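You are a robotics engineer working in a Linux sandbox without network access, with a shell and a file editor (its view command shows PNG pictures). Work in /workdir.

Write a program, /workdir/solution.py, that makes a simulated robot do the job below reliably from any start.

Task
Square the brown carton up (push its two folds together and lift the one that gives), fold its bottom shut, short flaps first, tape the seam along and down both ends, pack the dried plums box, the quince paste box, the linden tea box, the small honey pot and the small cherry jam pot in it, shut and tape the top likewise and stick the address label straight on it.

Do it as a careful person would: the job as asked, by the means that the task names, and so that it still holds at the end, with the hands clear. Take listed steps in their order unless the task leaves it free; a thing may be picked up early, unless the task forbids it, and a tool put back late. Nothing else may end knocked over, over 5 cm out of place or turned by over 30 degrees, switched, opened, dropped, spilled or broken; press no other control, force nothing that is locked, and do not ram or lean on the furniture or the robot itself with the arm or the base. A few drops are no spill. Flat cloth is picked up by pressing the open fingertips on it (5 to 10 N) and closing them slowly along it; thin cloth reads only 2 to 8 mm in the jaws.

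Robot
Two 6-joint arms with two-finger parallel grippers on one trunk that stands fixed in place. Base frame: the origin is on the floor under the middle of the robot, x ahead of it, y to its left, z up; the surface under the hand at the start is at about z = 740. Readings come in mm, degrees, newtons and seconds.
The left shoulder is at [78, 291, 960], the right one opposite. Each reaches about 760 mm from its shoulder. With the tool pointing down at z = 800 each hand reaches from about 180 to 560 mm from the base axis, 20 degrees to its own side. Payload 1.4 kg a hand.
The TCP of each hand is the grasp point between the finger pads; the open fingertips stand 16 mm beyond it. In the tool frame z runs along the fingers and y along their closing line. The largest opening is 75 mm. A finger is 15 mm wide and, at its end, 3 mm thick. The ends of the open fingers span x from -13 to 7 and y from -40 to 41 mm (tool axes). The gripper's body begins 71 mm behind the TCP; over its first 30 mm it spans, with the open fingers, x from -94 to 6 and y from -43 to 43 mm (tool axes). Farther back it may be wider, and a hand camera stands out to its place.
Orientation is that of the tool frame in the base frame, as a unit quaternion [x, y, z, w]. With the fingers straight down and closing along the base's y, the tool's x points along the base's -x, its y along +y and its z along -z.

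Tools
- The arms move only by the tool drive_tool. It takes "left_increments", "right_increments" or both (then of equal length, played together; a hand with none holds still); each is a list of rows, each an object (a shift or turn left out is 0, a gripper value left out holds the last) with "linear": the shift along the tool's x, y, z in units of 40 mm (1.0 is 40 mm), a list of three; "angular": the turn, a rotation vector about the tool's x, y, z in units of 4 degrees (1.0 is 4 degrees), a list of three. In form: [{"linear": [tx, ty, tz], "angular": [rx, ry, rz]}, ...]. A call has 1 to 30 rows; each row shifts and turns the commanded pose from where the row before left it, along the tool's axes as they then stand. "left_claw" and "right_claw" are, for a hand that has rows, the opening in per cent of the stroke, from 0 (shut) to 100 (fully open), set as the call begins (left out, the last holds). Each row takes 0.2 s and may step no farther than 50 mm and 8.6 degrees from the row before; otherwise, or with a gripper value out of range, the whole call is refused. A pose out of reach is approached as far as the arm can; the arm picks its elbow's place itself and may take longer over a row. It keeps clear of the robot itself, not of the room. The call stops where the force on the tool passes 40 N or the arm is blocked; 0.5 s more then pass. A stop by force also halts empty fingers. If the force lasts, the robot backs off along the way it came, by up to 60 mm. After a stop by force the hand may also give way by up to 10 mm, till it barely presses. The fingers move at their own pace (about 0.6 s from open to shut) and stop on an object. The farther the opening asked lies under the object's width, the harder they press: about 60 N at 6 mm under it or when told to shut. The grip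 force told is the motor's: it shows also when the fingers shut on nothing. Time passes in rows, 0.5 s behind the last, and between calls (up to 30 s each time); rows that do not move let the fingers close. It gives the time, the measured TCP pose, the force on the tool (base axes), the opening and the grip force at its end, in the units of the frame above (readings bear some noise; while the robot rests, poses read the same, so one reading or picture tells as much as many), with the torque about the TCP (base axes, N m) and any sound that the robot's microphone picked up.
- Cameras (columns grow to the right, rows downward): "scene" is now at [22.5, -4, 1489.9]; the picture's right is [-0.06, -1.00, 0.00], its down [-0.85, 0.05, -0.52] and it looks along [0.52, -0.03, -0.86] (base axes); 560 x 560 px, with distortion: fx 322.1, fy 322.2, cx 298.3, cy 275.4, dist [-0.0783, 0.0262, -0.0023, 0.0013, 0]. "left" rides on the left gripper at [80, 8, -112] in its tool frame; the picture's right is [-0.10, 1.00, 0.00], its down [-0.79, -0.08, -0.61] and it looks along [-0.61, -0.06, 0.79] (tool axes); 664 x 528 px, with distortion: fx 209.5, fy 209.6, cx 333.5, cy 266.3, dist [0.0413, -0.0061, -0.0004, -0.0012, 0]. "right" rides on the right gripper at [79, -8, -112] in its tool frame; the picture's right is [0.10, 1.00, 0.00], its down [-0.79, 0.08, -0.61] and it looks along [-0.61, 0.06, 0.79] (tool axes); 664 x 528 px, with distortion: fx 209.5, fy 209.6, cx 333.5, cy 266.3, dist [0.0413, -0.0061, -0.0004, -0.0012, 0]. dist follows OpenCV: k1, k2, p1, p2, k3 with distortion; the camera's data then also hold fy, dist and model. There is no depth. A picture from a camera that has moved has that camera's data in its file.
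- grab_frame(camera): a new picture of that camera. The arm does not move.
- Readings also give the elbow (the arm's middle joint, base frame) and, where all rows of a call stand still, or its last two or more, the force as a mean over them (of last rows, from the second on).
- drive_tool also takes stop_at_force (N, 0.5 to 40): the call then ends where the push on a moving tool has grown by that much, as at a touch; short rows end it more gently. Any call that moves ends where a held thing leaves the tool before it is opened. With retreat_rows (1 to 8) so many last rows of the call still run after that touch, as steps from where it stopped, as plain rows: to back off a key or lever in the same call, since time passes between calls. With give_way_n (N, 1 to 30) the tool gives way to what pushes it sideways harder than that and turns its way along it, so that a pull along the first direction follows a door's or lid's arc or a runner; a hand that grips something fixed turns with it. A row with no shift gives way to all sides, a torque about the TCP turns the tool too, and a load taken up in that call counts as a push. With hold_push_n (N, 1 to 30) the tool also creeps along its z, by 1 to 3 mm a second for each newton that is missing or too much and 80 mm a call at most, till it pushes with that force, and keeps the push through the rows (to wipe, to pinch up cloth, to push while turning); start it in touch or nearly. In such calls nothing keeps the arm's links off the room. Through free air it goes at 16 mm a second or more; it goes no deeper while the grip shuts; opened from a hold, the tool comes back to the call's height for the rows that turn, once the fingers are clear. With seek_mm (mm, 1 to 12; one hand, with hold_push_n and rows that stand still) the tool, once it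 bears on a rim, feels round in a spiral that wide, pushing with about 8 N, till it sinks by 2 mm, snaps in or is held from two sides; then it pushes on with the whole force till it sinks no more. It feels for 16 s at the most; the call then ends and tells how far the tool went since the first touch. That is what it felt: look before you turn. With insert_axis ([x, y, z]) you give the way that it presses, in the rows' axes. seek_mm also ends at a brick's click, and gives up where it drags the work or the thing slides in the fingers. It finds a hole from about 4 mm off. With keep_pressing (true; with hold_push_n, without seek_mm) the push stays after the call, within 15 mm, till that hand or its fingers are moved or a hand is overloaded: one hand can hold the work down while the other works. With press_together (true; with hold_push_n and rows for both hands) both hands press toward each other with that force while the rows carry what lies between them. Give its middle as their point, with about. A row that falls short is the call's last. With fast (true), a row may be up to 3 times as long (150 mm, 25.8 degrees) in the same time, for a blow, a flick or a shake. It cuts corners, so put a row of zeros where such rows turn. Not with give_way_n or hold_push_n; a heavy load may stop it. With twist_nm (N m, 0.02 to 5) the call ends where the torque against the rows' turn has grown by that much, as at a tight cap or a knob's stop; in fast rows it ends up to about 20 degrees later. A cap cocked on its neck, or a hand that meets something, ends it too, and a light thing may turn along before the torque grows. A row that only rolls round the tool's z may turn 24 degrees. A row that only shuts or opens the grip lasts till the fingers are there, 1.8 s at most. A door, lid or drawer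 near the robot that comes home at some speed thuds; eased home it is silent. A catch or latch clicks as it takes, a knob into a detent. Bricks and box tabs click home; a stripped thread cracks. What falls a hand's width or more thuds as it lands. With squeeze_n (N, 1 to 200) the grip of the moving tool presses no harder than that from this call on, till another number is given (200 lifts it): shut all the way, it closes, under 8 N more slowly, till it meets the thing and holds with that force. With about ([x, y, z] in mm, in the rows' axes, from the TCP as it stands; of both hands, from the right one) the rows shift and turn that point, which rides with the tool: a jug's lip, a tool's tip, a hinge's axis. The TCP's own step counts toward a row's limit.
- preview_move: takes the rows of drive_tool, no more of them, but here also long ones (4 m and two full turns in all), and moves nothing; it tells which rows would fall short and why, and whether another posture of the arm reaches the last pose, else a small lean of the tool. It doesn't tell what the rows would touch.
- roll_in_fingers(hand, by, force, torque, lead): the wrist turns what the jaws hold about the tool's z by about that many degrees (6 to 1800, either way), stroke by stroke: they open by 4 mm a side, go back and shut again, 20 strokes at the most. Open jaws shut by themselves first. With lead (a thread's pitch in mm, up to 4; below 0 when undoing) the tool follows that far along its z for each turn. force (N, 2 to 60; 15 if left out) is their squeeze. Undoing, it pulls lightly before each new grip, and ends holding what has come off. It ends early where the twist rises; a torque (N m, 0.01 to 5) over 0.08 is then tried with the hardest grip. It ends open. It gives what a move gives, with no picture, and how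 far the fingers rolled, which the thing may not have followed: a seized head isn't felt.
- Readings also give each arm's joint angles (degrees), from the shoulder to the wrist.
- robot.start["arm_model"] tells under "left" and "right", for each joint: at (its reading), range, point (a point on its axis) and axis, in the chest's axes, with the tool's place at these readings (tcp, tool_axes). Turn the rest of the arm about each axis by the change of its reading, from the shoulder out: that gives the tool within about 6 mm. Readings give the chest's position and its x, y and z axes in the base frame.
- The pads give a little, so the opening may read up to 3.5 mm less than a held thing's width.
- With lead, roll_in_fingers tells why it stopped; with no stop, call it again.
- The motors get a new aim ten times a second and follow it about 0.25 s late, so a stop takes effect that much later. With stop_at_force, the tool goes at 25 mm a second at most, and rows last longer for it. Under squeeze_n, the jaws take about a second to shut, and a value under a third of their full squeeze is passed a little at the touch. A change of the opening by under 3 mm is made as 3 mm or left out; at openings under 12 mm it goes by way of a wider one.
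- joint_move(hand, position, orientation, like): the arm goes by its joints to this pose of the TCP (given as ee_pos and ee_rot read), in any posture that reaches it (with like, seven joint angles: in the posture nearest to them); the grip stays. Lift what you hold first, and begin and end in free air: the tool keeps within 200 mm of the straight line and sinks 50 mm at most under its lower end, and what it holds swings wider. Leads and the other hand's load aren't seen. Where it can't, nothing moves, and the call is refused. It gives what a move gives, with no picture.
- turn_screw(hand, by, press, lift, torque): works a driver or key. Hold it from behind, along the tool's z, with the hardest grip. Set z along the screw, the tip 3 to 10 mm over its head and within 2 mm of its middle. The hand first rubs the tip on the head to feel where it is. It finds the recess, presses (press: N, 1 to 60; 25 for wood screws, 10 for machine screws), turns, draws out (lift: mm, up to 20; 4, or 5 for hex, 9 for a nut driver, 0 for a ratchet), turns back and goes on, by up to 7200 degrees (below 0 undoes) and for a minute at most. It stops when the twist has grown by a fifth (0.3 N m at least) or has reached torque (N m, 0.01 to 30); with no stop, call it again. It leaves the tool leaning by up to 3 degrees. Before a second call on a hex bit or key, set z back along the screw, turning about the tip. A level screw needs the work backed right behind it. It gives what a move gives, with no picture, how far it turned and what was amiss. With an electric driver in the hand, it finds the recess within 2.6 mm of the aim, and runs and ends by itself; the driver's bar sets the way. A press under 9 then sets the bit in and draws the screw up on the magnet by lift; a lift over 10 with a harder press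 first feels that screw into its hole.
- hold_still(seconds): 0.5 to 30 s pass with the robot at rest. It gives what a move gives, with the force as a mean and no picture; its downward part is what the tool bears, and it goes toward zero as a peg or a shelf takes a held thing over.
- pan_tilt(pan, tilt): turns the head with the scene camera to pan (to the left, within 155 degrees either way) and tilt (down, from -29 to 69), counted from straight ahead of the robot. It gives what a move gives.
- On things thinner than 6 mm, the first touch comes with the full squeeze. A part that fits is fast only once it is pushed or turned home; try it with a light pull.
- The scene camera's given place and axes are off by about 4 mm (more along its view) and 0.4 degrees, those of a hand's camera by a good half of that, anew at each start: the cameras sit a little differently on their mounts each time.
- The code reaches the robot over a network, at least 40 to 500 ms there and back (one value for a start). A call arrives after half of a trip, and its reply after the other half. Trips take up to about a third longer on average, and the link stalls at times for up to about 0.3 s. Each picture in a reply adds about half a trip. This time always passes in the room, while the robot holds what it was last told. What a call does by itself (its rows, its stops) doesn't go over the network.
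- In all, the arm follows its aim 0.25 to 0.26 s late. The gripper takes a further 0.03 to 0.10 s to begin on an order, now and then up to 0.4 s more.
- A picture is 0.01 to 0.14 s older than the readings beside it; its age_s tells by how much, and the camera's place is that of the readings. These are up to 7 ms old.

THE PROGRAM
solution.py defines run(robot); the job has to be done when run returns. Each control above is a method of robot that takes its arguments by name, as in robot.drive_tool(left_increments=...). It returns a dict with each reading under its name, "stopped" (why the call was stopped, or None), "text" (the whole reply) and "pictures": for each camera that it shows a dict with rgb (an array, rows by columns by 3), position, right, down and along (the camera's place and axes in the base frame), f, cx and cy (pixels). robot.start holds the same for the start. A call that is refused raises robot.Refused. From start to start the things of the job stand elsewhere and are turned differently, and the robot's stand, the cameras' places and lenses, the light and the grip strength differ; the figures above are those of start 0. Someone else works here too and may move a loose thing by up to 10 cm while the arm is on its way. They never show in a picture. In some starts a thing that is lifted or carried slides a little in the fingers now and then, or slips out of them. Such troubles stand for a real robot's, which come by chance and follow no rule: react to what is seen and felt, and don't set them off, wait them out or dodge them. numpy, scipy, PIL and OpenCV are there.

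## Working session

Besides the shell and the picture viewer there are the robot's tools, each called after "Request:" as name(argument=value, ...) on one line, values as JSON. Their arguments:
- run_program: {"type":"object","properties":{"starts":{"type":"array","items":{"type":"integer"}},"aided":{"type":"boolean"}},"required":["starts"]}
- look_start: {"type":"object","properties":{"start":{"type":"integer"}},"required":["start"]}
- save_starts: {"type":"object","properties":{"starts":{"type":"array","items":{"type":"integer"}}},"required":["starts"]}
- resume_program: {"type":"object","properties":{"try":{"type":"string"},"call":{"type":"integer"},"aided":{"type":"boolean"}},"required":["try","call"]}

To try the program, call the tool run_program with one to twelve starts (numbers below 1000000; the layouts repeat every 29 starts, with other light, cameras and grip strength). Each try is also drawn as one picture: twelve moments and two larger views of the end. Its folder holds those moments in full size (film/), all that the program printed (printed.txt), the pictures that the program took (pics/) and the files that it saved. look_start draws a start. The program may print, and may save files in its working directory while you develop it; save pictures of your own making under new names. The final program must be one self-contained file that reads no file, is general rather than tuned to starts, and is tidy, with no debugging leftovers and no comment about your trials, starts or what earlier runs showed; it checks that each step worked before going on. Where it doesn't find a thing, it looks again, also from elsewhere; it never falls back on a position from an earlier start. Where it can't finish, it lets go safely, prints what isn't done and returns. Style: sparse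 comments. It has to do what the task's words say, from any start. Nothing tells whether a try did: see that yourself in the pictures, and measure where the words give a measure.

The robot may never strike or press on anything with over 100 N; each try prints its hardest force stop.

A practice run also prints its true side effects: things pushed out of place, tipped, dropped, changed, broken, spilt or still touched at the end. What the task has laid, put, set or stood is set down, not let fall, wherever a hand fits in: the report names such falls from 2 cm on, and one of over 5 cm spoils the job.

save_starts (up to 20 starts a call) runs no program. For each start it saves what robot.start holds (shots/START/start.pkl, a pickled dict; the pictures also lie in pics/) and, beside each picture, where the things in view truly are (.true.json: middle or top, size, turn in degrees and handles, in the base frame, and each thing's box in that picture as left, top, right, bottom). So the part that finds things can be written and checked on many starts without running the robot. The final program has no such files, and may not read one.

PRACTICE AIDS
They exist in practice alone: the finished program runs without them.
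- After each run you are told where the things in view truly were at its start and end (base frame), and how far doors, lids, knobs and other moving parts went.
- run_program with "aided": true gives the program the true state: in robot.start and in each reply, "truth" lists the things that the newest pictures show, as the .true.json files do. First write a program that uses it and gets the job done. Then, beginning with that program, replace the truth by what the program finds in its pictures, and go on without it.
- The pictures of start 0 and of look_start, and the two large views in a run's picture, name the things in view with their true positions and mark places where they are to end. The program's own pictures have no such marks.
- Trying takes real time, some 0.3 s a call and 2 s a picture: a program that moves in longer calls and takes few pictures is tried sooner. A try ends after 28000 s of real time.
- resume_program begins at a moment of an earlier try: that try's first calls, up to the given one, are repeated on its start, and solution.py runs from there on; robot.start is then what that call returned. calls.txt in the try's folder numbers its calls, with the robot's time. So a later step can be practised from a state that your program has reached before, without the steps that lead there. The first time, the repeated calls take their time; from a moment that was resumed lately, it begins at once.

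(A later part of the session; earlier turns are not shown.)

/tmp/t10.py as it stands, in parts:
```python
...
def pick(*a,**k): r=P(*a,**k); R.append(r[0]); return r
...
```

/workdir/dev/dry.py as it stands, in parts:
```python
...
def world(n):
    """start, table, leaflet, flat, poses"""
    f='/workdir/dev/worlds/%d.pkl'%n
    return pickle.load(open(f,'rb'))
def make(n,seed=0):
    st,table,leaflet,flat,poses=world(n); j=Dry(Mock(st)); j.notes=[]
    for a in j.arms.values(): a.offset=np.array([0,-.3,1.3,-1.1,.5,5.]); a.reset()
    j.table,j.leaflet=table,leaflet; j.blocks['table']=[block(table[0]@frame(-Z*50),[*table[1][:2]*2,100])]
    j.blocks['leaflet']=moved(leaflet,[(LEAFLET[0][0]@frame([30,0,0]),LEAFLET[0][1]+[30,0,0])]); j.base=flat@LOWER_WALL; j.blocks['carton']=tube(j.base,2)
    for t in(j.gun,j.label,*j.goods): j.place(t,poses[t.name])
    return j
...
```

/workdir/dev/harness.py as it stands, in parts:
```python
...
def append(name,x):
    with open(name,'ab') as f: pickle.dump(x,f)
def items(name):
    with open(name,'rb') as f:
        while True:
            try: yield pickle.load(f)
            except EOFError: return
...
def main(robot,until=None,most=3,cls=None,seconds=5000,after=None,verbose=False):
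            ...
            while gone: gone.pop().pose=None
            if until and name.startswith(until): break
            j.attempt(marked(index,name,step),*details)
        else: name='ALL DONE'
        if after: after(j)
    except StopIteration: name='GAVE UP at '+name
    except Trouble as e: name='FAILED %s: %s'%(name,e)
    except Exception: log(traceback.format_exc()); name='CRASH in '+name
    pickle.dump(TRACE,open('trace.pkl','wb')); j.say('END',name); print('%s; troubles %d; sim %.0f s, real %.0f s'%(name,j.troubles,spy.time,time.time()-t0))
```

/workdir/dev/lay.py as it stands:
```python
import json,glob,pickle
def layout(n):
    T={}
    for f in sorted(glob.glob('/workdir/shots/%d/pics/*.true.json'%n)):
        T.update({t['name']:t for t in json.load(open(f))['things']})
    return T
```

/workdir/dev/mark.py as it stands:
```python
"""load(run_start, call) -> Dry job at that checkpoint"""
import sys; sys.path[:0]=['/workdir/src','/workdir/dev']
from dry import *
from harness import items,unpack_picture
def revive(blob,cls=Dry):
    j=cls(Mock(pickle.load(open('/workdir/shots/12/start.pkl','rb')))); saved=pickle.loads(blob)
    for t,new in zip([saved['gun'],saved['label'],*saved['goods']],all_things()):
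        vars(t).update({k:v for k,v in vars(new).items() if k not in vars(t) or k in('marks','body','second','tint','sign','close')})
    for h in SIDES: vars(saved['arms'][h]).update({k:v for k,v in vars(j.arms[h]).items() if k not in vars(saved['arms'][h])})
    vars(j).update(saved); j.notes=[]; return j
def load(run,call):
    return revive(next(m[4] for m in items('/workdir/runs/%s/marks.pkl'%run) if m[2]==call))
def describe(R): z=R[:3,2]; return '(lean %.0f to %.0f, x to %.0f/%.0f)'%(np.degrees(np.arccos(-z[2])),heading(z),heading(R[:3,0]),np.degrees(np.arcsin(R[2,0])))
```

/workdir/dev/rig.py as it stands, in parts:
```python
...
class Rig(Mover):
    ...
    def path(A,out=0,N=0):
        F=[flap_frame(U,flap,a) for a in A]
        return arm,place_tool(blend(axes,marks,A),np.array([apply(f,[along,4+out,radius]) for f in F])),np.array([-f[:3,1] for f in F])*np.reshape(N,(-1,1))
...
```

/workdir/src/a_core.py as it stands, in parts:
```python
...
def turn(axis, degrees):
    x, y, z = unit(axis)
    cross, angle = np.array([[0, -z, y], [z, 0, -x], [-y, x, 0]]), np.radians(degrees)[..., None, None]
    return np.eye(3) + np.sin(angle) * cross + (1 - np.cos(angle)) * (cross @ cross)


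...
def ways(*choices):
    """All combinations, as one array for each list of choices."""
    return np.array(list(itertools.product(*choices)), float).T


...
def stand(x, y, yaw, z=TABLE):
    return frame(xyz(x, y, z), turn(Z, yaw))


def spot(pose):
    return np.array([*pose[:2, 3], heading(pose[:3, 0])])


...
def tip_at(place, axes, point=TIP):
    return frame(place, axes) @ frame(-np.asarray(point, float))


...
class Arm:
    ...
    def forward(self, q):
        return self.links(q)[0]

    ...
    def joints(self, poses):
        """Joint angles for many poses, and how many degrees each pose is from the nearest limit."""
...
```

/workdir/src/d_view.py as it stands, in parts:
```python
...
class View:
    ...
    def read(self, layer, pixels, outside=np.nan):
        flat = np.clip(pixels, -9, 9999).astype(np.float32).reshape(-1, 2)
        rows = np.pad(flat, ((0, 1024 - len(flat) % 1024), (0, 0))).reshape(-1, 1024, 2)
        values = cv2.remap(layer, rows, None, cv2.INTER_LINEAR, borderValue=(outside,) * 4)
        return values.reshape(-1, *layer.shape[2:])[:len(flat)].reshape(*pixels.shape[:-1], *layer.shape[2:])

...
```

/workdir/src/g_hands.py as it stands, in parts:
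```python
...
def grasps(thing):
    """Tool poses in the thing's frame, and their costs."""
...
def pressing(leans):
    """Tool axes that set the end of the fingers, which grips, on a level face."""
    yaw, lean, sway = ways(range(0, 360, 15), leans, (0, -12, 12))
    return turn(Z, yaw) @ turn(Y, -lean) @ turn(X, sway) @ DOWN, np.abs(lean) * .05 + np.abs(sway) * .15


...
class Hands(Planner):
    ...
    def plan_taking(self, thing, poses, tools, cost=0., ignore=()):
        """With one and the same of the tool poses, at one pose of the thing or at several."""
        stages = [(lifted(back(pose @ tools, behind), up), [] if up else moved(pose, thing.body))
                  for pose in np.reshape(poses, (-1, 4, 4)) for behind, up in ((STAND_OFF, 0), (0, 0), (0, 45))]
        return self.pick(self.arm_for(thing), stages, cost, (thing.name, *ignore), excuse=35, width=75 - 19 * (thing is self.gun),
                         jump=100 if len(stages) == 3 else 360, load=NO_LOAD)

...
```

```bash
cd /workdir; for s in 21 35; do echo == $s; cut -c1-230 runs/098_start$s/log.txt | tail -45; done
```

```text
== 21
  191   296   drag [718.9 408.2  44.8] [686.4 537.9  44.8]
  192   297 MARK 11 move the quince paste box out of the way
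  195   302   see quince paste box [719.2 408.2  44.8] err [ 1.2  0.2 -0.2]
   TEXT 204 stopped in row 5 (left hand): the force on the tool passed its limit at 40 N (the readings are from after the stop); the commanded pose is now the mea
  204   319   resume stopped in row 5 (left hand): the force on the too drag:163<coax:181<set_aside:57<attempt:247
  204   319 TROUBLE Trouble('stopped in row 5 (left hand): the force on the tool passed its limit at 40 N (the readings are from after the stop); the commanded pose is now the measured one') resume:72<drive:63<push:92<drag:163<coa
  207   319    truth snap tube 90 [406.9  86.1 811.9] x [ 45.  -72.4  52.3] z [87.2 48.2 -8.3]
  214   333 MARK 11 move the quince paste box out of the way
  215   333   see quince paste box [719.  408.1  44.4] err [ 1.   0.1 -0.6]
   TEXT 225 stopped in row 5 (left hand): the arm was blocked (hand on something outside); the commanded pose is now the measured one
  225   350   resume stopped in row 5 (left hand): the arm was blocked  drag:158<coax:181<set_aside:57<attempt:247
  225   350 TROUBLE Trouble('stopped in row 5 (left hand): the arm was blocked (hand on something outside); the commanded pose is now the measured one') resume:72<drive:63<push:92<drag:158<coax:181<set_aside:57<attempt:247
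  228   350    truth snap tube 2 [400.6  89.9 820.2] x [ 52.9 -84.8   0.2] z [84.8 52.9  1.3]
  231   356       l release:72<empty:225<let_go:237<attempt:251 [675. 406. 802.] err [ -4.  -3. -15.  -1.   2.  -0.] lag 22
  235   364 MARK 11 move the quince paste box out of the way
  236   364   see quince paste box [719.3 408.3  44.5] err [ 1.3  0.3 -0.5]
   TEXT 247 stopped in row 5 (left hand): the arm was blocked (hand on something outside); the commanded pose is now the measured one
  247   383   resume stopped in row 5 (left hand): the arm was blocked  drag:158<coax:181<set_aside:57<attempt:247
  247   383 TROUBLE Trouble('stopped in row 5 (left hand): the arm was blocked (hand on something outside); the commanded pose is now the measured one') resume:72<drive:63<push:92<drag:158<coax:181<set_aside:57<attempt:247
  250   383    truth snap tube 2 [400.6  89.9 820.2] x [ 52.9 -84.8   0.2] z [84.8 52.9  1.3]
  257   396 MARK 11 move the quince paste box out of the way
  258   396   see quince paste box [719.3 408.3  44.5] err [ 1.3  0.3 -0.5]
  270   419       l drag:163<coax:181<set_aside:57<attempt:247 [656. 532. 755.] err [-19.  -5. -23.  -3.   5.  -1.] lag 52
  271   421       l drag:164<coax:181<set_aside:57<attempt:247 [668. 534. 766.] err [ -8.  -4. -12.  -2.   2.  -1.] lag 18
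  272   423   drag [719.3 408.3  44.5] [686.9 538.   44.5]
  273   424 MARK 11 move the quince paste box out of the way
  276   430   see quince paste box [719.8 408.7  44.4] err [ 1.8  0.7 -0.6]
   TEXT 286 stopped in row 5 (left hand): the arm was blocked (hand on something outside); the commanded pose is now the measured one
  286   447   resume stopped in row 5 (left hand): the arm was blocked  drag:158<coax:181<set_aside:57<attempt:247
  286   447 TROUBLE Trouble('stopped in row 5 (left hand): the arm was blocked (hand on something outside); the commanded pose is now the measured one') resume:72<drive:63<push:92<drag:158<coax:181<set_aside:57<attempt:247
  289   447    truth snap tube 2 [400.6  89.9 820.2] x [ 52.9 -84.8   0.2] z [84.8 52.9  1.3]
  292   453       l release:72<empty:225<let_go:237<attempt:251 [676. 405. 803.] err [ -4.  -2. -14.  -1.   2.  -0.] lag 21
  296   461 MARK 11 move the quince paste box out of the way
  297   461   see quince paste box [719.6 408.5  44.5] err [ 0.6  0.5 -0.5]
  310   485       l drag:163<coax:181<set_aside:57<attempt:247 [662. 526. 754.] err [-14. -12. -24.  -3.   3.  -2.] lag 67
  311   486       l drag:164<coax:181<set_aside:57<attempt:247 [668. 533. 763.] err [ -8.  -5. -15.  -2.   2.  -1.] lag 11
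  312   488       l drag:165<coax:181<set_aside:57<attempt:247 [671. 535. 794.] err [ -5.  -3. -14.  -1.   1.  -1.] lag 27
  312   488   drag [719.6 408.5  44.5] [687.2 538.2  44.5]
  313   489 MARK 11 move the quince paste box out of the way
  316   494   see quince paste box [720.  408.3  44.5] err [ 1.   0.3 -0.5]
   TEXT 326 stopped in row 5 (left hand): the arm was blocked (hand on something outside); the commanded pose is now the measured one
  326   512   resume stopped in row 5 (left hand): the arm was blocked  drag:158<coax:181<set_aside:57<attempt:247
  326   512 TROUBLE Trouble('stopped in row 5 (left hand): the arm was blocked (hand on something outside); the commanded pose is now the measured one') resume:72<drive:63<push:92<drag:158<coax:181<set_aside:57<attempt:247
  329   512    truth snap tube 2 [400.6  89.9 820.2] x [ 52.9 -84.8   0.2] z [84.8 52.9  1.3]
  329   512 END GAVE UP at move the quince paste box out of the way
== 35
  244   432   see linden tea box [694.4 183.2 125.6] err [ 2.4 -0.8  1.6]
  252   453       l drag:163<coax:181<set_aside:57<attempt:247 [632. 137. 755.] err [-16.   7. -35.   2.   4.   1.] lag 38
  253   455       l drag:164<coax:181<set_aside:57<attempt:247 [641. 136. 768.] err [ -6.   6. -22.   1.   2.   1.] lag 29
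  254   457   drag [694.4 183.2 125.6] [658.9 129.9 125.6]
  255   458 MARK 11 move the linden tea box out of the way
  258   465   see linden tea box [695.1 183.4 126.3] err [ 2.1 -0.6  2.3]
  265   484       l drag:163<coax:181<set_aside:57<attempt:247 [613. 118. 756.] err [-36. -12. -34.  -0.   8.  -2.] lag 14
  266   486       l drag:164<coax:181<set_aside:57<attempt:247 [635. 130. 769.] err [-14.   0. -21.   0.   2.   0.] lag 33
  267   488   drag [695.1 183.4 126.3] [659.5 130.1 126.3]
  268   490 MARK 11 move the linden tea box out of the way
  271   496   see linden tea box [672.  146.1 121. ] err [ 3.  -0.9 -4. ]
  278   510   confirm linden tea box moved [ 0.5 -2.8  3.4] err [ 3.5 -3.7 -0.6]
  286   525   grip left 41.0
  286   525 TROUBLE Trouble('the linden tea box is not in the hand') check_held:108<take_up:97<set_aside:64<attempt:247
  289   525    truth snap tube 2 [462.7  12.2 820.4] x [-12.6 -99.2   0.6] z [ 99.2 -12.6   0.8]
  295   540 MARK 11 move the linden tea box out of the way
  296   540   see linden tea box [675.4 146.1 155.1] err [ 6.4 -2.9 -1.9]
  302   552   confirm linden tea box moved [25.1 -3.1  2.4] err [31.4 -6.   0.5]
  310   568   grip left 41.0
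  310   568 TROUBLE Trouble('the linden tea box is not in the hand') check_held:108<take_up:97<set_aside:64<attempt:247
  313   568    truth snap tube 2 [463.   12.5 820.5] x [-12.7 -99.2   0.8] z [ 99.2 -12.7   0.5]
  319   584 MARK 11 move the linden tea box out of the way
  320   584   see linden tea box [677.  154.4 172.1] err [ 8.   1.4 11.1]
  326   596   confirm linden tea box moved [29.7 -1.4 -8.3] err [37.6 -0.1  2.8]
  334   612   grip left 39.4
  334   612 TROUBLE Trouble('the linden tea box is not in the hand') check_held:108<take_up:97<set_aside:64<attempt:247
  337   612    truth snap tube 2 [463.   12.5 820.5] x [-12.7 -99.2   0.8] z [ 99.2 -12.7   0.5]
  340   619       l release:72<empty:225<let_go:237<attempt:251 [661. 167. 791.] err [ -5.   2. -14.   0.   1.  -0.] lag 21
  344   630 MARK 11 move the linden tea box out of the way
  345   630   see linden tea box [677.3 162.6 179.3] err [ 7.3  2.6 11.3]
  356   648 TROUBLE Trouble('the linden tea box is not where it was') confirm:225<reach:60<take_up:92<set_aside:64<attempt:247
  359   648    truth snap tube 2 [463.   12.5 820.5] x [-12.7 -99.2   0.8] z [ 99.2 -12.7   0.5]
  365   664 MARK 11 move the linden tea box out of the way
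  366   664   see linden tea box [674.3 162.2   1.5] err [ 4.3  2.2 13.5]
  372   675   confirm linden tea box moved [0. 0. 0.] err [ 4.3  2.2 13.5]
  380   690   grip left 40.0
  380   690 TROUBLE Trouble('the linden tea box is not in the hand') check_held:108<take_up:97<set_aside:64<attempt:247
  383   690    truth snap tube 2 [462.7  12.2 820.4] x [-12.6 -99.2   0.6] z [ 99.2 -12.6   0.8]
  389   706 MARK 11 move the linden tea box out of the way
  390   706   see linden tea box [674.3 163.3   6.6] err [6.3 1.3 9.6]
  396   718   confirm linden tea box moved [27.  -2.6 -7.8] err [33.3 -1.3  1.8]
  404   734   grip left 39.7
  404   734 TROUBLE Trouble('the linden tea box is not in the hand') check_held:108<take_up:97<set_aside:64<attempt:247
  407   734    truth snap tube 2 [462.7  12.2 820.4] x [-12.6 -99.2   0.6] z [ 99.2 -12.6   0.8]
  407   734 END GAVE UP at move the linden tea box out of the way
```

```bash
cd /workdir; for s in 21 35; do echo == $s; grep -n -E "quince|linden" runs/098_start$s/log.txt | head -3;  awk '$1>130 && $1<245' runs/098_start$s/log.txt | cut -c1-200 | head -42; done; cat > /tmp/w.py <<'E'
import sys; sys.path[:0]=['/workdir/src','/workdir/dev']
from dry import *
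for n in range(29):
    st,table,leaflet,flat,poses=world(n)
    print(n,'edge %.0f..%.0f y %.0f..%.0f'%(table[0][0,3]-table[1][0],table[0][0,3]+table[1][0],table[0][1,3]-table[1][1],table[0][1,3]+table[1][1]),'leaf',spot(leaflet),'flat',spot(flat),*['%s%s'%(k.split()[0][:3],spot(v)) for k,v in poses.items()])
E
python3 /tmp/w.py | sed 's/\. / /g; s/  */ /g; s/\.\]/]/g'
```

```text
== 21
5:   93   145   see linden tea box [385.9 567.8  11.6] err [-0.1  0.8 -0.4]
6:   93   145   see quince paste box [647.4 463.8  45.7] err [ 0.4  0.8 -0.3]
13:   97   157 MARK 3 move the linden tea box out of the way
  131   205   grip left 57.5
  133   209   put dried plums box [ 365.  350. -120.]
  143   230 MARK 4 move the dried plums box out of the way
  146   234   see dried plums box [359.3 350.7  67.5] err [-0.7  0.7 -0.5]
  147   236 MARK 5 move the cherry jam pot out of the way
  148   236   see cherry jam pot [ 444.5 -396.1    0.1] err [-2.5 -0.1  0. ]
  149   238 MARK 6 move the quince paste box out of the way
  150   238   see quince paste box [647.5 463.8  45.9] err [ 0.5  0.8 -0.1]
  151   240 MARK 7 move the honey pot out of the way
  152   240   see honey pot [ 320.2 -352.4   -0.1] err [-1.8  0.6  0. ]
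  153   241 MARK 8 move the linden tea box out of the way
  154   241   see linden tea box [386.1 567.6  11.5] err [ 0.1  0.6 -0.5]
  155   243 MARK 9 move the dried plums box out of the way
  156   243   see dried plums box [359.3 350.7  67.3] err [-0.7  0.7 -0.7]
  157   245 MARK 10 move the cherry jam pot out of the way
  158   245   see cherry jam pot [ 444.4 -396.1    0.1] err [-2.6 -0.1  0. ]
  159   247 MARK 11 move the quince paste box out of the way
  160   247   see quince paste box [647.6 463.8  45.7] err [ 0.6  0.8 -0.3]
  166   256 TROUBLE Trouble('the quince paste box is not where it was') confirm:225<reach:60<take_up:92<set_aside:64<attempt:247
  169   256    truth snap tube 2 [400.6  89.9 820.2] x [ 52.9 -84.8   0.2] z [84.8 52.9  1.3]
  175   268 MARK 11 move the quince paste box out of the way
  176   268   see quince paste box [718.9 408.2  44.8] err [ 0.9  0.2 -0.2]
  189   292       l drag:163<coax:181<set_aside:57<attempt:247 [663. 518. 754.] err [-12. -19. -24.  -4.   4.  -2.] lag 70
  190   294       l drag:164<coax:181<set_aside:57<attempt:247 [669. 533. 763.] err [ -7.  -4. -15.  -2.   2.  -1.] lag 8
  191   296   drag [718.9 408.2  44.8] [686.4 537.9  44.8]
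  192   297 MARK 11 move the quince paste box out of the way
  195   302   see quince paste box [719.2 408.2  44.8] err [ 1.2  0.2 -0.2]
  204   319   resume stopped in row 5 (left hand): the force on the too drag:163<coax:181<set_aside:57<attempt:247
  204   319 TROUBLE Trouble('stopped in row 5 (left hand): the force on the tool passed its limit at 40 N (the readings are from after the stop); the commanded pose is now the measured one') resume:72
  207   319    truth snap tube 90 [406.9  86.1 811.9] x [ 45.  -72.4  52.3] z [87.2 48.2 -8.3]
  214   333 MARK 11 move the quince paste box out of the way
  215   333   see quince paste box [719.  408.1  44.4] err [ 1.   0.1 -0.6]
  225   350   resume stopped in row 5 (left hand): the arm was blocked  drag:158<coax:181<set_aside:57<attempt:247
  225   350 TROUBLE Trouble('stopped in row 5 (left hand): the arm was blocked (hand on something outside); the commanded pose is now the measured one') resume:72<drive:63<push:92<drag:158<coax:181<se
  228   350    truth snap tube 2 [400.6  89.9 820.2] x [ 52.9 -84.8   0.2] z [84.8 52.9  1.3]
  231   356       l release:72<empty:225<let_go:237<attempt:251 [675. 406. 802.] err [ -4.  -3. -15.  -1.   2.  -0.] lag 22
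  235   364 MARK 11 move the quince paste box out of the way
  236   364   see quince paste box [719.3 408.3  44.5] err [ 1.3  0.3 -0.5]
== 35
5:   89   155   see linden tea box [692.6 182.2 125.1] err [ 1.6 -1.8  1.1]
6:   89   155   see quince paste box [590.5 430.3  40.8] err [0.5 0.3 0.8]
31:  172   298 MARK 5 move the quince paste box out of the way
  135   236 MARK 2 move the honey pot out of the way
  138   240   see honey pot [ 499.  -451.5   -0. ] err [-0.   0.5  0. ]
  139   242 MARK 3 move the dried plums box out of the way
  140   242   see dried plums box [415.  215.7 133.3] err [ 0.  -0.3  0.3]
  147   254   confirm dried plums box moved [-0.8 -1.   0.1] err [-0.8 -1.3  0.5]
  154   267   grip left 53.8
  156   271   put dried plums box [ 395.  350. -150.]
  166   290 MARK 3 move the dried plums box out of the way
  169   294   see dried plums box [395.7 351.8  31.3] err [-0.3 -0.2  0.3]
  170   296 MARK 4 move the cherry jam pot out of the way
  171   296   see cherry jam pot [ 489.2 -544.6    0.1] err [-0.8 -0.6  0. ]
  172   298 MARK 5 move the quince paste box out of the way
  173   298   see quince paste box [590.5 430.3  41.1] err [0.5 0.3 1.1]
  182   312   confirm quince paste box moved [-3.2  2.9 -0.3] err [-2.7  3.2  0.8]
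  189   325   grip left 52.5
  191   329       l take_up:99<set_aside:64<attempt:247 [579. 431. 793.] err [ -5.  -1. -14.  -1.   1.   0.] lag 28
  191   329   put quince paste box [470. 455.  60.]
  199   344 MARK 5 move the quince paste box out of the way
  202   349   see quince paste box [471.4 451.6  44.6] err [ 0.4  0.6 -0.4]
  203   351 MARK 6 move the linden tea box out of the way
  204   351   see linden tea box [692.1 182.6 123.3] err [ 1.1 -1.4 -0.7]
  205   353 MARK 7 move the honey pot out of the way
  206   353   see honey pot [ 499.1 -451.6    0.1] err [0.1 0.4 0. ]
  207   355 MARK 8 move the dried plums box out of the way
  208   355   see dried plums box [395.7 351.8  31.4] err [-0.3 -0.2  0.4]
  209   358 MARK 9 move the cherry jam pot out of the way
  210   358   see cherry jam pot [ 488.9 -543.9  179.9] err [-1.1  0.1  0. ]
  211   360 MARK 10 move the quince paste box out of the way
  212   360   see quince paste box [471.3 451.5  44.4] err [ 0.3  0.5 -0.6]
  213   362 MARK 11 move the linden tea box out of the way
  214   362   see linden tea box [692.1 183.  124. ] err [ 1.1 -1.  -0. ]
  222   384       l drag:163<coax:181<set_aside:57<attempt:247 [655. 129. 754.] err [-26.  16. -36.   4.   7.   1.] lag 47
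  223   386       l drag:164<coax:181<set_aside:57<attempt:247 [672. 122. 769.] err [ -8.   9. -21.   2.   3.   1.] lag 17
  224   388   drag [692.1 183.  124. ] [692.1 113.  124. ]
  225   389 MARK 11 move the linden tea box out of the way
  228   396   see linden tea box [692.9 182.7 126.3] err [ 0.9 -1.3  2.3]
  238   420       l drag:163<coax:181<set_aside:57<attempt:247 [654. 126. 754.] err [-28.  13. -35.   4.   7.   1.] lag 44
  239   422       l drag:164<coax:181<set_aside:57<attempt:247 [673. 120. 771.] err [ -9.   7. -19.   2.   3.   1.] lag 17
  240   424   drag [692.9 182.7 126.3] [692.9 112.7 126.3]
  241   425 MARK 11 move the linden tea box out of the way
  244   432   see linden tea box [694.4 183.2 125.6] err [ 2.4 -0.8  1.6]
0 edge 247..978 y -689..592 leaf [703 -48 -0] flat [437 -48 -0] tap[ 390 -358 2] add[547 242 0] dri[407 228 95] lin[518 418 5] qui[407 454 59] hon[ 359 -493 0] che[ 499 -532 0]
1 edge 278..1027 y -592..682 leaf [753 -77 -2] flat [480 50 -33] tap[ 445 -235 -4] add[606 343 1] dri[482 341 100] lin[533 464 149] qui[696 216 27] hon[ 391 -477 0] che[ 722 -374 -0]
2 edge 225..970 y -630..640 leaf [742 90 6] flat [428 0 0] tap[ 396 -272 -8] add[550 280 17] dri[398 273 89] lin[482 502 130] qui[705 425 112] hon[ 412 -469 0] che[ 556 -414 0]
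3 edge 195..915 y -635..635 leaf [631 96 -15] flat [406 -17 -22] tap[ 372 -337 -1] add[458 299 25] dri[310 278 106] lin[397 540 60] qui[613 393 108] hon[ 625 -434 0] che[ 330 -525 0]
4 edge 192..909 y -639..627 leaf [608 75 6] flat [393 17 30] tap[ 359 -284 -14] add[425 303 3] dri[340 296 90] lin[476 459 21] qui[319 515 32] hon[ 443 -499 0] che[ 549 -445 -0]
5 edge 341..1073 y -637..652 leaf [793 72 -1] flat [491 -20 -2] tap[ 546 -312 -1] add[583 290 -4] dri[443 513 172] lin[708 490 42] qui[467 298 47] hon[ 495 -439 0] che[710 -89 -0]
6 edge 280..1025 y -690..590 leaf [793 -40 -0] flat [452 -60 -7] tap[ 462 -385 14] add[523 300 -12] dri[413 220 134] lin[691 188 124] qui[589 436 41] hon[ 398 -520 180] che[ 488 -541 -0]
7 edge 190..940 y -640..645 leaf [ 655 -111 11] flat [344 -2 -7] tap[ 375 -278 -0] add[507 275 -3] dri[378 256 64] lin[387 439 153] qui[271 287 139] hon[ 365 -471 0] che[ 498 -380 -0]
8 edge 346..1071 y -583..689 leaf [834 20 -4] flat [512 45 -27] tap[ 581 -276 -5] add[615 341 8] dri[478 336 144] lin[663 580 57] qui[472 525 36] hon[ 511 -408 -0] che[ 602 -402 -0]
9 edge 250..975 y -685..585 leaf [ 680 -102 2] flat [437 -32 1] tap[ 421 -321 5] add[538 247 14] dri[338 253 37] lin[640 393 117] qui[407 447 116] hon[ 524 -445 -0] che[ 410 -431 -180]
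10 edge 196..928 y -735..542 leaf [682 22 -1] flat [ 460 -108 18] tap[ 363 -377 -5] add[432 253 31] dri[319 263 110] lin[598 89 62] qui[393 414 172] hon[ 398 -507 -0] che[ 587 -536 -0]
11 edge 195..930 y -680..595 leaf [699 -57 -3] flat [481 15 95] tap[ 406 -289 13] add[527 233 7] dri[472 415 172] lin[333 286 7] qui[372 454 68] hon[ 302 -473 -0] che[ 593 -517 0]
12 edge 255..985 y -690..590 leaf [713 -47 0] flat [447 -48 0] tap[ 401 -358 2] add[555 243 1] dri[333 246 76] lin[537 438 4] qui[363 422 174] hon[ 491 -485 0] che[ 572 -470 0]
13 edge 185..875 y -585..695 leaf [605 4 -15] flat [387 112 84] tap[ 290 -240 7] add[424 353 -26] dri[588 421 67] lin[305 420 170] qui[292 316 139] hon[ 461 -406 0] che[ 346 -464 -0]
14 edge 290..1040 y -630..650 leaf [785 -51 -10] flat [475 14 2] tap[ 432 -259 2] add[618 300 5] dri[511 286 36] lin[666 109 119] qui[533 470 22] hon[ 434 -437 -0] che[ 649 -478 0]
15 edge 297..1023 y -586..687 leaf [801 108 4] flat [490 87 13] tap[ 419 -250 -0] add[614 326 12] dri[390 384 12] lin[630 482 134] qui[504 407 161] hon[ 542 -454 0] che[ 532 -356 -0]
16 edge 340..1095 y -640..645 leaf [847 61 -3] flat [525 3 12] tap[ 544 -289 -7] add[684 297 -19] dri[563 247 6] lin[684 454 90] qui[479 445 37] hon[ 520 -469 -0] che[ 741 -433 -0]
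17 edge 190..920 y -640..635 leaf [675 -5 1] flat [374 -6 15] tap[ 389 -303 15] add[534 254 -9] dri[597 45 110] lin[482 450 16] qui[382 269 143] hon[ 444 -450 0] che[ 345 -515 0]
18 edge 235..965 y -635..630 leaf [745 -10 5] flat [440 -12 10] tap[ 389 -282 -2] add[487 285 38] dri[624 39 124] lin[341 299 157] hon[ 376 -460 0] che[ 666 -115 180] qui[423 466 59]
19 edge 250..985 y -705..580 leaf [750 65 -2] flat [437 -60 -12] tap[ 433 -370 0] add[570 237 31] dri[417 219 16] lin[577 419 73] hon[ 421 -497 0] che[ 541 -539 0] qui[355 319 167]
20 edge 253..973 y -641..632 leaf [704 -2 -0] flat [486 -35 -79] tap[ 391 -310 2] add[550 289 0] dri[330 181 96] lin[469 494 -4] hon[ 319 -427 180] che[ 545 -443 0] qui[322 408 123]
21 edge 247..978 y -590..692 leaf [673 137 -5] flat [440 28 32] tap[ 403 -233 -6] add[499 325 1] dri[392 309 111] lin[387 569 12] hon[ 320 -351 -0] che[ 444 -395 -0] qui[648 465 46]
22 edge 185..920 y -590..690 leaf [634 131 6] flat [436 29 11] tap[ 366 -264 1] add[497 322 11] dri[614 485 60] lin[335 284 23] hon[ 592 -414 -0] che[ 482 -416 0] qui[344 517 14]
23 edge 251..982 y -693..587 leaf [ 718 -117 5] flat [467 -63 6] tap[ 373 -347 1] add[546 215 13] dri[347 222 114] lin[683 374 128] hon[ 394 -564 0] che[ 635 -113 -0] qui[355 384 100]
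24 edge 287..1014 y -581..687 leaf [783 63 1] flat [456 40 -16] tap[ 471 -253 8] add[658 364 -15] dri[402 310 22] lin[542 434 114] hon[ 565 -477 -0] che[ 581 -384 0] qui[406 394 169]
25 edge 187..919 y -647..631 leaf [682 67 -6] flat [364 -16 22] tap[ 358 -300 -1] add[547 300 -1] dri[581 14 73] lin[401 267 139] hon[ 281 -415 0] che[ 428 -501 -0] qui[325 406 156]
26 edge 235..975 y -590..680 leaf [716 6 6] flat [443 17 -28] tap[ 435 -251 -15] add[581 373 18] dri[326 311 141] lin[442 301 150] hon[633 -47 0] che[ 461 -463 0] qui[365 571 109]
27 edge 254..981 y -694..589 leaf [727 -90 7] flat [438 -94 3] tap[ 369 -363 3] add[527 261 -33] dri[369 319 90] lin[409 503 159] hon[ 336 -480 -0] che[ 705 -432 0] qui[367 209 147]
28 edge 197..928 y -642..636 leaf [665 136 2] flat [440 -2 31] tap[ 348 -316 -6] add[536 275 5] dri[410 268 41] lin[469 416 53] hon[ 369 -486 180] che[ 575 -509 -0] qui[295 293 124]
```

```bash
cd /workdir; export OMP_NUM_THREADS=1 OPENBLAS_NUM_THREADS=1; cat > /tmp/c1.py <<'E'
import sys; sys.path[:0]=['/workdir/src','/workdir/dev']
from mark import *
import re
j=make(0)
for f in sorted(glob.glob('/workdir/runs/09[4-8]*/trace.pkl')):
    T=pickle.load(open(f,'rb')); L=open(f.replace('trace.pkl','log.txt')).read().split('\n')
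    ev=[t for t in T if t[2].startswith('drag') and 'coax' in t[2]]
    groups=[]
    for t in ev:
        if groups and t[0]-groups[-1][-1][0]<5: groups[-1].append(t)
        else: groups.append([t])
    for g in groups:
        k=[i for i,t in enumerate(g) if max(np.abs(t[3][h][1]).max() for h in SIDES)>1]
        if not k: print(f[14:26],g[0][0],'no press'); continue
        t=g[k[0]]; h=max(SIDES,key=lambda h:np.abs(t[3][h][1]).max()); a=j.arms[h]; aim,lead,q,w,pos,goal,force=t[3][h]
        P=a.forward(aim)
        sees=[(int(l.split()[0]),l) for l in L if '   see ' in l]
        before=[l for n,l in sees if n<t[0]][-1]; after=([l for n,l in sees if n>t[0]]+[''])[0]
        pv=lambda l: np.array(re.findall(r'\[(.*?)\]',l)[0].split(),float) if l else np.zeros(3)
        t2=g[k[min(1,len(k)-1)]]
        print(f[14:26],t[0],h[0],pv(before),describe(P[:3,:3]),'elb %.0f j6 %.0f'%(aim[2],aim[5]),'err',pos-goal,'plan',(t2[3][h][5]-goal)[:2],'enderr',t2[3][h][4]-t2[3][h][5],'moved',pv(after)-pv(before))
E
python3 /tmp/c1.py
```

```text
098_start21/ 188 l [718.9 408.2  44.8] (lean 45 to 2, x to 165/-43) elb 51 j6 -17 err [7.  0.9 1.3] plan [-32.4 129.7] enderr [-12.  -19.3 -24. ] moved [0.3 0.  0. ]
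098_start21/ 203 l [719.2 408.2  44.8] (lean 45 to 2, x to 165/-43) elb 50 j6 -17 err [7.4 2.1 1.2] plan [-32.4 129.7] enderr [ 11.3 -83.2 -19.6] moved [-0.2 -0.1 -0.4]
098_start21/ 225 l [719.  408.1  44.4] (lean 45 to 2, x to 165/-43) elb 51 j6 -17 err [8.  2.5 6.4] plan [0. 0.] enderr [8.  2.5 6.4] moved [0.3 0.2 0.1]
098_start21/ 247 l [719.3 408.3  44.5] (lean 45 to 2, x to 165/-43) elb 50 j6 -17 err [9.2 5.6 6.2] plan [0. 0.] enderr [9.2 5.6 6.2] moved [0. 0. 0.]
098_start21/ 269 l [719.3 408.3  44.5] (lean 45 to 2, x to 165/-43) elb 50 j6 -17 err [2.9 0.4 2.4] plan [-32.4 129.7] enderr [-19.2  -5.4 -23. ] moved [ 0.5  0.4 -0.1]
098_start21/ 286 l [719.8 408.7  44.4] (lean 45 to 2, x to 165/-43) elb 50 j6 -17 err [8.8 0.9 6.2] plan [0. 0.] enderr [8.8 0.9 6.2] moved [-0.2 -0.2  0.1]
098_start21/ 309 l [719.6 408.5  44.5] (lean 45 to 2, x to 165/-43) elb 50 j6 -17 err [6.1 2.8 1.5] plan [-32.4 129.7] enderr [-14.  -12.  -23.7] moved [ 0.4 -0.2  0. ]
098_start21/ 326 l [720.  408.3  44.5] (lean 45 to 2, x to 165/-43) elb 50 j6 -17 err [9.2 1.3 6.6] plan [0. 0.] enderr [9.2 1.3 6.6] moved [-720.  -408.3  -44.5]
098_start35/ 221 l [692.1 183.  124. ] (lean 44 to -2, x to -165/-43) elb 61 j6 18 err [4.1 1.4 0.5] plan [ -0. -70.] enderr [-25.8  16.2 -35.5] moved [ 0.8 -0.3  2.3]
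098_start35/ 237 l [692.9 182.7 126.3] (lean 44 to -2, x to -165/-43) elb 61 j6 18 err [ 5.5 -1.1  0.6] plan [ -0. -70.] enderr [-28.1  12.9 -35.4] moved [ 1.5  0.5 -0.7]
098_start35/ 251 l [694.4 183.2 125.6] (lean 43 to 0, x to 180/-43) elb 55 j6 8 err [2.8 0.3 0.4] plan [-35.6 -53.3] enderr [-16.1   7.2 -34.7] moved [0.7 0.2 0.7]
098_start35/ 264 l [695.1 183.4 126.3] (lean 43 to 0, x to 180/-43) elb 55 j6 8 err [1.8 1.8 0.6] plan [-35.6 -53.3] enderr [-35.9 -11.9 -34.2] moved [-23.1 -37.3  -5.3]
098_start4/t 143 l [342.1 299.9  90. ] (lean 12 to 81, x to 75/12) elb 133 j6 -89 err [-1.1  0.6  1.4] plan [-40.   0.] enderr [3.4 1.7 1.9] moved [-30.5   2.2  -1.1]
```

```bash
cd /workdir; export OMP_NUM_THREADS=1 OPENBLAS_NUM_THREADS=1; cat > /tmp/c2.py <<'E'
import sys; sys.path[:0]=['/workdir/src','/workdir/dev']
from mark import *
j=make(0)
for n in list(j.blocks):
    if n!='table': del j.blocks[n]
t=j.goods[4]; a=j.left
def G(alongs,leans):
    yaw, lean, sway, twist, along = ways((0,180), leans, (0, -8, 8, -16, 16), (0, -12, 12, -24, 24),alongs)
    poses = tip_at(xyz(along,0,t.size[2] - 6), turn(Z, yaw + twist) @ turn(Y, -lean) @ turn(X, sway) @ DOWN, [-3, 0, 3])
    clear = (poses[:, 2] @ ways([6], (-40, 40), [15], [1])).min(1) > 4
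    return poses[clear]
for name,g in (('now',grasps(t)[0]),('along',G((0,-14,14),range(0,51,10)))):
    print(name)
    for r in range(580,741,20):
        print(r,[int(j.plan_taking(t,stand(60+r,300,rel),g)[0]) for rel in range(-90,90,15)])
print('press')
for leans in (0,12,24,30),(0,12,24,34):
  axes,cost=pressing(leans)
  for r in range(580,741,20):
    room,w=j.pick(a,[(tip_at(np.array([60+r,300,768+up]),axes),[]) for up in (20,0)],cost,press=7); print(r,int(room),describe(axes[w]),a.joints(tip_at(np.array([60+r,300,768]),axes[w]))[0])
E
python3 /tmp/c2.py
```

```text
nowTraceback (most recent call last):
  File "/tmp/c2.py", line 15, in <module>
    print(r,[int(j.plan_taking(t,stand(60+r,300,rel),g)[0]) for rel in range(-90,90,15)])
                 ~~~~~~~~~~~~~^^^^^^^^^^^^^^^^^^^^^^^^^
  File "/workdir/src/g_hands.py", line 82, in plan_taking
    return self.pick(self.arm_for(thing), stages, cost, (thing.name, *ignore), excuse=35, width=75 - 19 * (thing is self.gun),
           ~~~~~~~~~^^^^^^^^^^^^^^^^^^^^^^^^^^^^^^^^^^^^^^^^^^^^^^^^^^^^^^^^^^^^^^^^^^^^^^^^^^^^^^^^^^^^^^^^^^^^^^^^^^^^^^^^^^
                     jump=100 if len(stages) == 3 else 360, load=NO_LOAD)
                     ^^^^^^^^^^^^^^^^^^^^^^^^^^^^^^^^^^^^^^^^^^^^^^^^^^^^
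  File "/workdir/src/f_plan.py", line 60, in pick
    room[some] = np.minimum(room[some], self.clearance(arm, row[some], near, ignore, excuse))
                                        ~~~~~~~~~~~~~~^^^^^^^^^^^^^^^^^^^^^^^^^^^^^^^^^^^^^^
  File "/workdir/src/f_plan.py", line 36, in clearance
    room = [self.self_room(arm, q) * 3 + 6, self.distance(balls, (*ignore, 'table')), (box_distance(balls, *self.blocks['table'][0]) + spare).min(-1)]
                                            ~~~~~~~~~~~~~^^^^^^^^^^^^^^^^^^^^^^^^^^^
  File "/workdir/src/b_motion.py", line 37, in distance
    return np.min([box_distance(balls, *b).min(-1) for name, blocks in self.blocks.items() if name not in ignore for b in blocks], 0)
           ~~~~~~^^^^^^^^^^^^^^^^^^^^^^^^^^^^^^^^^^^^^^^^^^^^^^^^^^^^^^^^^^^^^^^^^^^^^^^^^^^^^^^^^^^^^^^^^^^^^^^^^^^^^^^^^^^^^^^^^^^^
    return _wrapreduction(a, np.minimum, 'min', axis, None, out,
                          keepdims=keepdims, initial=initial, where=where)
    return ufunc.reduce(obj, axis, dtype, out, **passkwargs)
           ~~~~~~~~~~~~^^^^^^^^^^^^^^^^^^^^^^^^^^^^^^^^^^^^^
ValueError: zero-size array to reduction operation minimum which has no identity
```

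```bash
cd /workdir; export OMP_NUM_THREADS=1 OPENBLAS_NUM_THREADS=1; sed -i "s/if n!='table'/if n not in('table','tape gun')/" /tmp/c2.py; python3 /tmp/c2.py
```

```text
now
580 [5, 16, 18, 22, 22, 22, 22, 22, 22, 22, 18, 16]
600 [-5, 15, 18, 20, 22, 22, 22, 22, 22, 20, 18, 15]
620 [-5, 8, 15, 17, 18, 20, 20, 20, 18, 17, 15, 8]
640 [-5, -5, 15, 15, 15, 15, 15, 15, 15, 15, 15, -5]
660 [-5, -5, 2, 15, 15, 15, 15, 15, 15, 15, 2, -5]
680 [-5, -5, -5, 3, 10, 10, 10, 10, 10, 3, -5, -5]
700 [-5, -5, -5, -5, -5, -5, -5, -5, -5, -5, -5, -5]
720 [-5, -5, -5, -5, -5, -5, -5, -5, -5, -5, -5, -5]
740 [-5, -5, -5, -5, -5, -5, -5, -5, -5, -5, -5, -5]
along
580 [8, 16, 21, 21, 21, 22, 22, 22, 22, 22, 22, 16]
600 [-5, 15, 20, 21, 21, 22, 22, 22, 22, 22, 20, 15]
620 [-5, 8, 15, 20, 21, 22, 22, 22, 22, 20, 15, 8]
640 [-5, -5, 15, 15, 17, 18, 18, 18, 17, 15, 15, -5]
660 [-5, -5, 6, 15, 15, 15, 15, 15, 15, 15, 6, -5]
680 [-5, -5, -5, 9, 15, 15, 15, 15, 15, 9, -5, -5]
700 [-5, -5, -5, -5, 4, 6, 7, 6, 4, -5, -5, -5]
720 [-5, -5, -5, -5, -5, -5, -5, -5, -5, -5, -5, -5]
740 [-5, -5, -5, -5, -5, -5, -5, -5, -5, -5, -5, -5]
press
580 21 (lean 30 to 0, x to 180/-30) [-0.  60.6 61.3 28.  90.  -0. ]
600 19 (lean 32 to 7, x to -150/-30) [-0.7 63.3 57.1 27.6 93.3 25.1]
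620 10 (lean 32 to -7, x to 150/-30) [  0.7  70.5  42.8  34.7  86.7 -25.1]
640 -5 (lean 0 to 0, x to 180/0) [-0.  84.5 13.8 81.7 90.  -0. ]
660 -5 (lean 0 to 0, x to 180/0) [-0.  84.7 13.8 81.6 90.  -0. ]
680 -5 (lean 0 to 0, x to 180/0) [-0.  84.8 13.8 81.4 90.  -0. ]
700 -5 (lean 0 to 0, x to 180/0) [-0.  85.  13.8 81.3 90.  -0. ]
720 -5 (lean 0 to 0, x to 180/0) [-0.  85.1 13.8 81.1 90.  -0. ]
740 -5 (lean 0 to 0, x to 180/0) [-0.  85.2 13.8 81.  90.  -0. ]
580 22 (lean 34 to 0, x to 180/-34) [-0.  57.  70.1 18.9 90.  -0. ]
600 21 (lean 34 to 0, x to 180/-34) [-0.  62.2 59.9 23.9 90.  -0. ]
620 17 (lean 36 to 9, x to -150/-34) [-0.1 65.7 53.9 24.9 95.3 24.5]
640 7 (lean 36 to 9, x to -150/-34) [-0.1 73.7 37.9 32.9 95.3 24.5]
660 -5 (lean 0 to 0, x to 180/0) [-0.  84.7 13.8 81.6 90.  -0. ]
680 -5 (lean 0 to 0, x to 180/0) [-0.  84.8 13.8 81.4 90.  -0. ]
700 -5 (lean 0 to 0, x to 180/0) [-0.  85.  13.8 81.3 90.  -0. ]
720 -5 (lean 0 to 0, x to 180/0) [-0.  85.1 13.8 81.1 90.  -0. ]
740 -5 (lean 0 to 0, x to 180/0) [-0.  85.2 13.8 81.  90.  -0. ]
```

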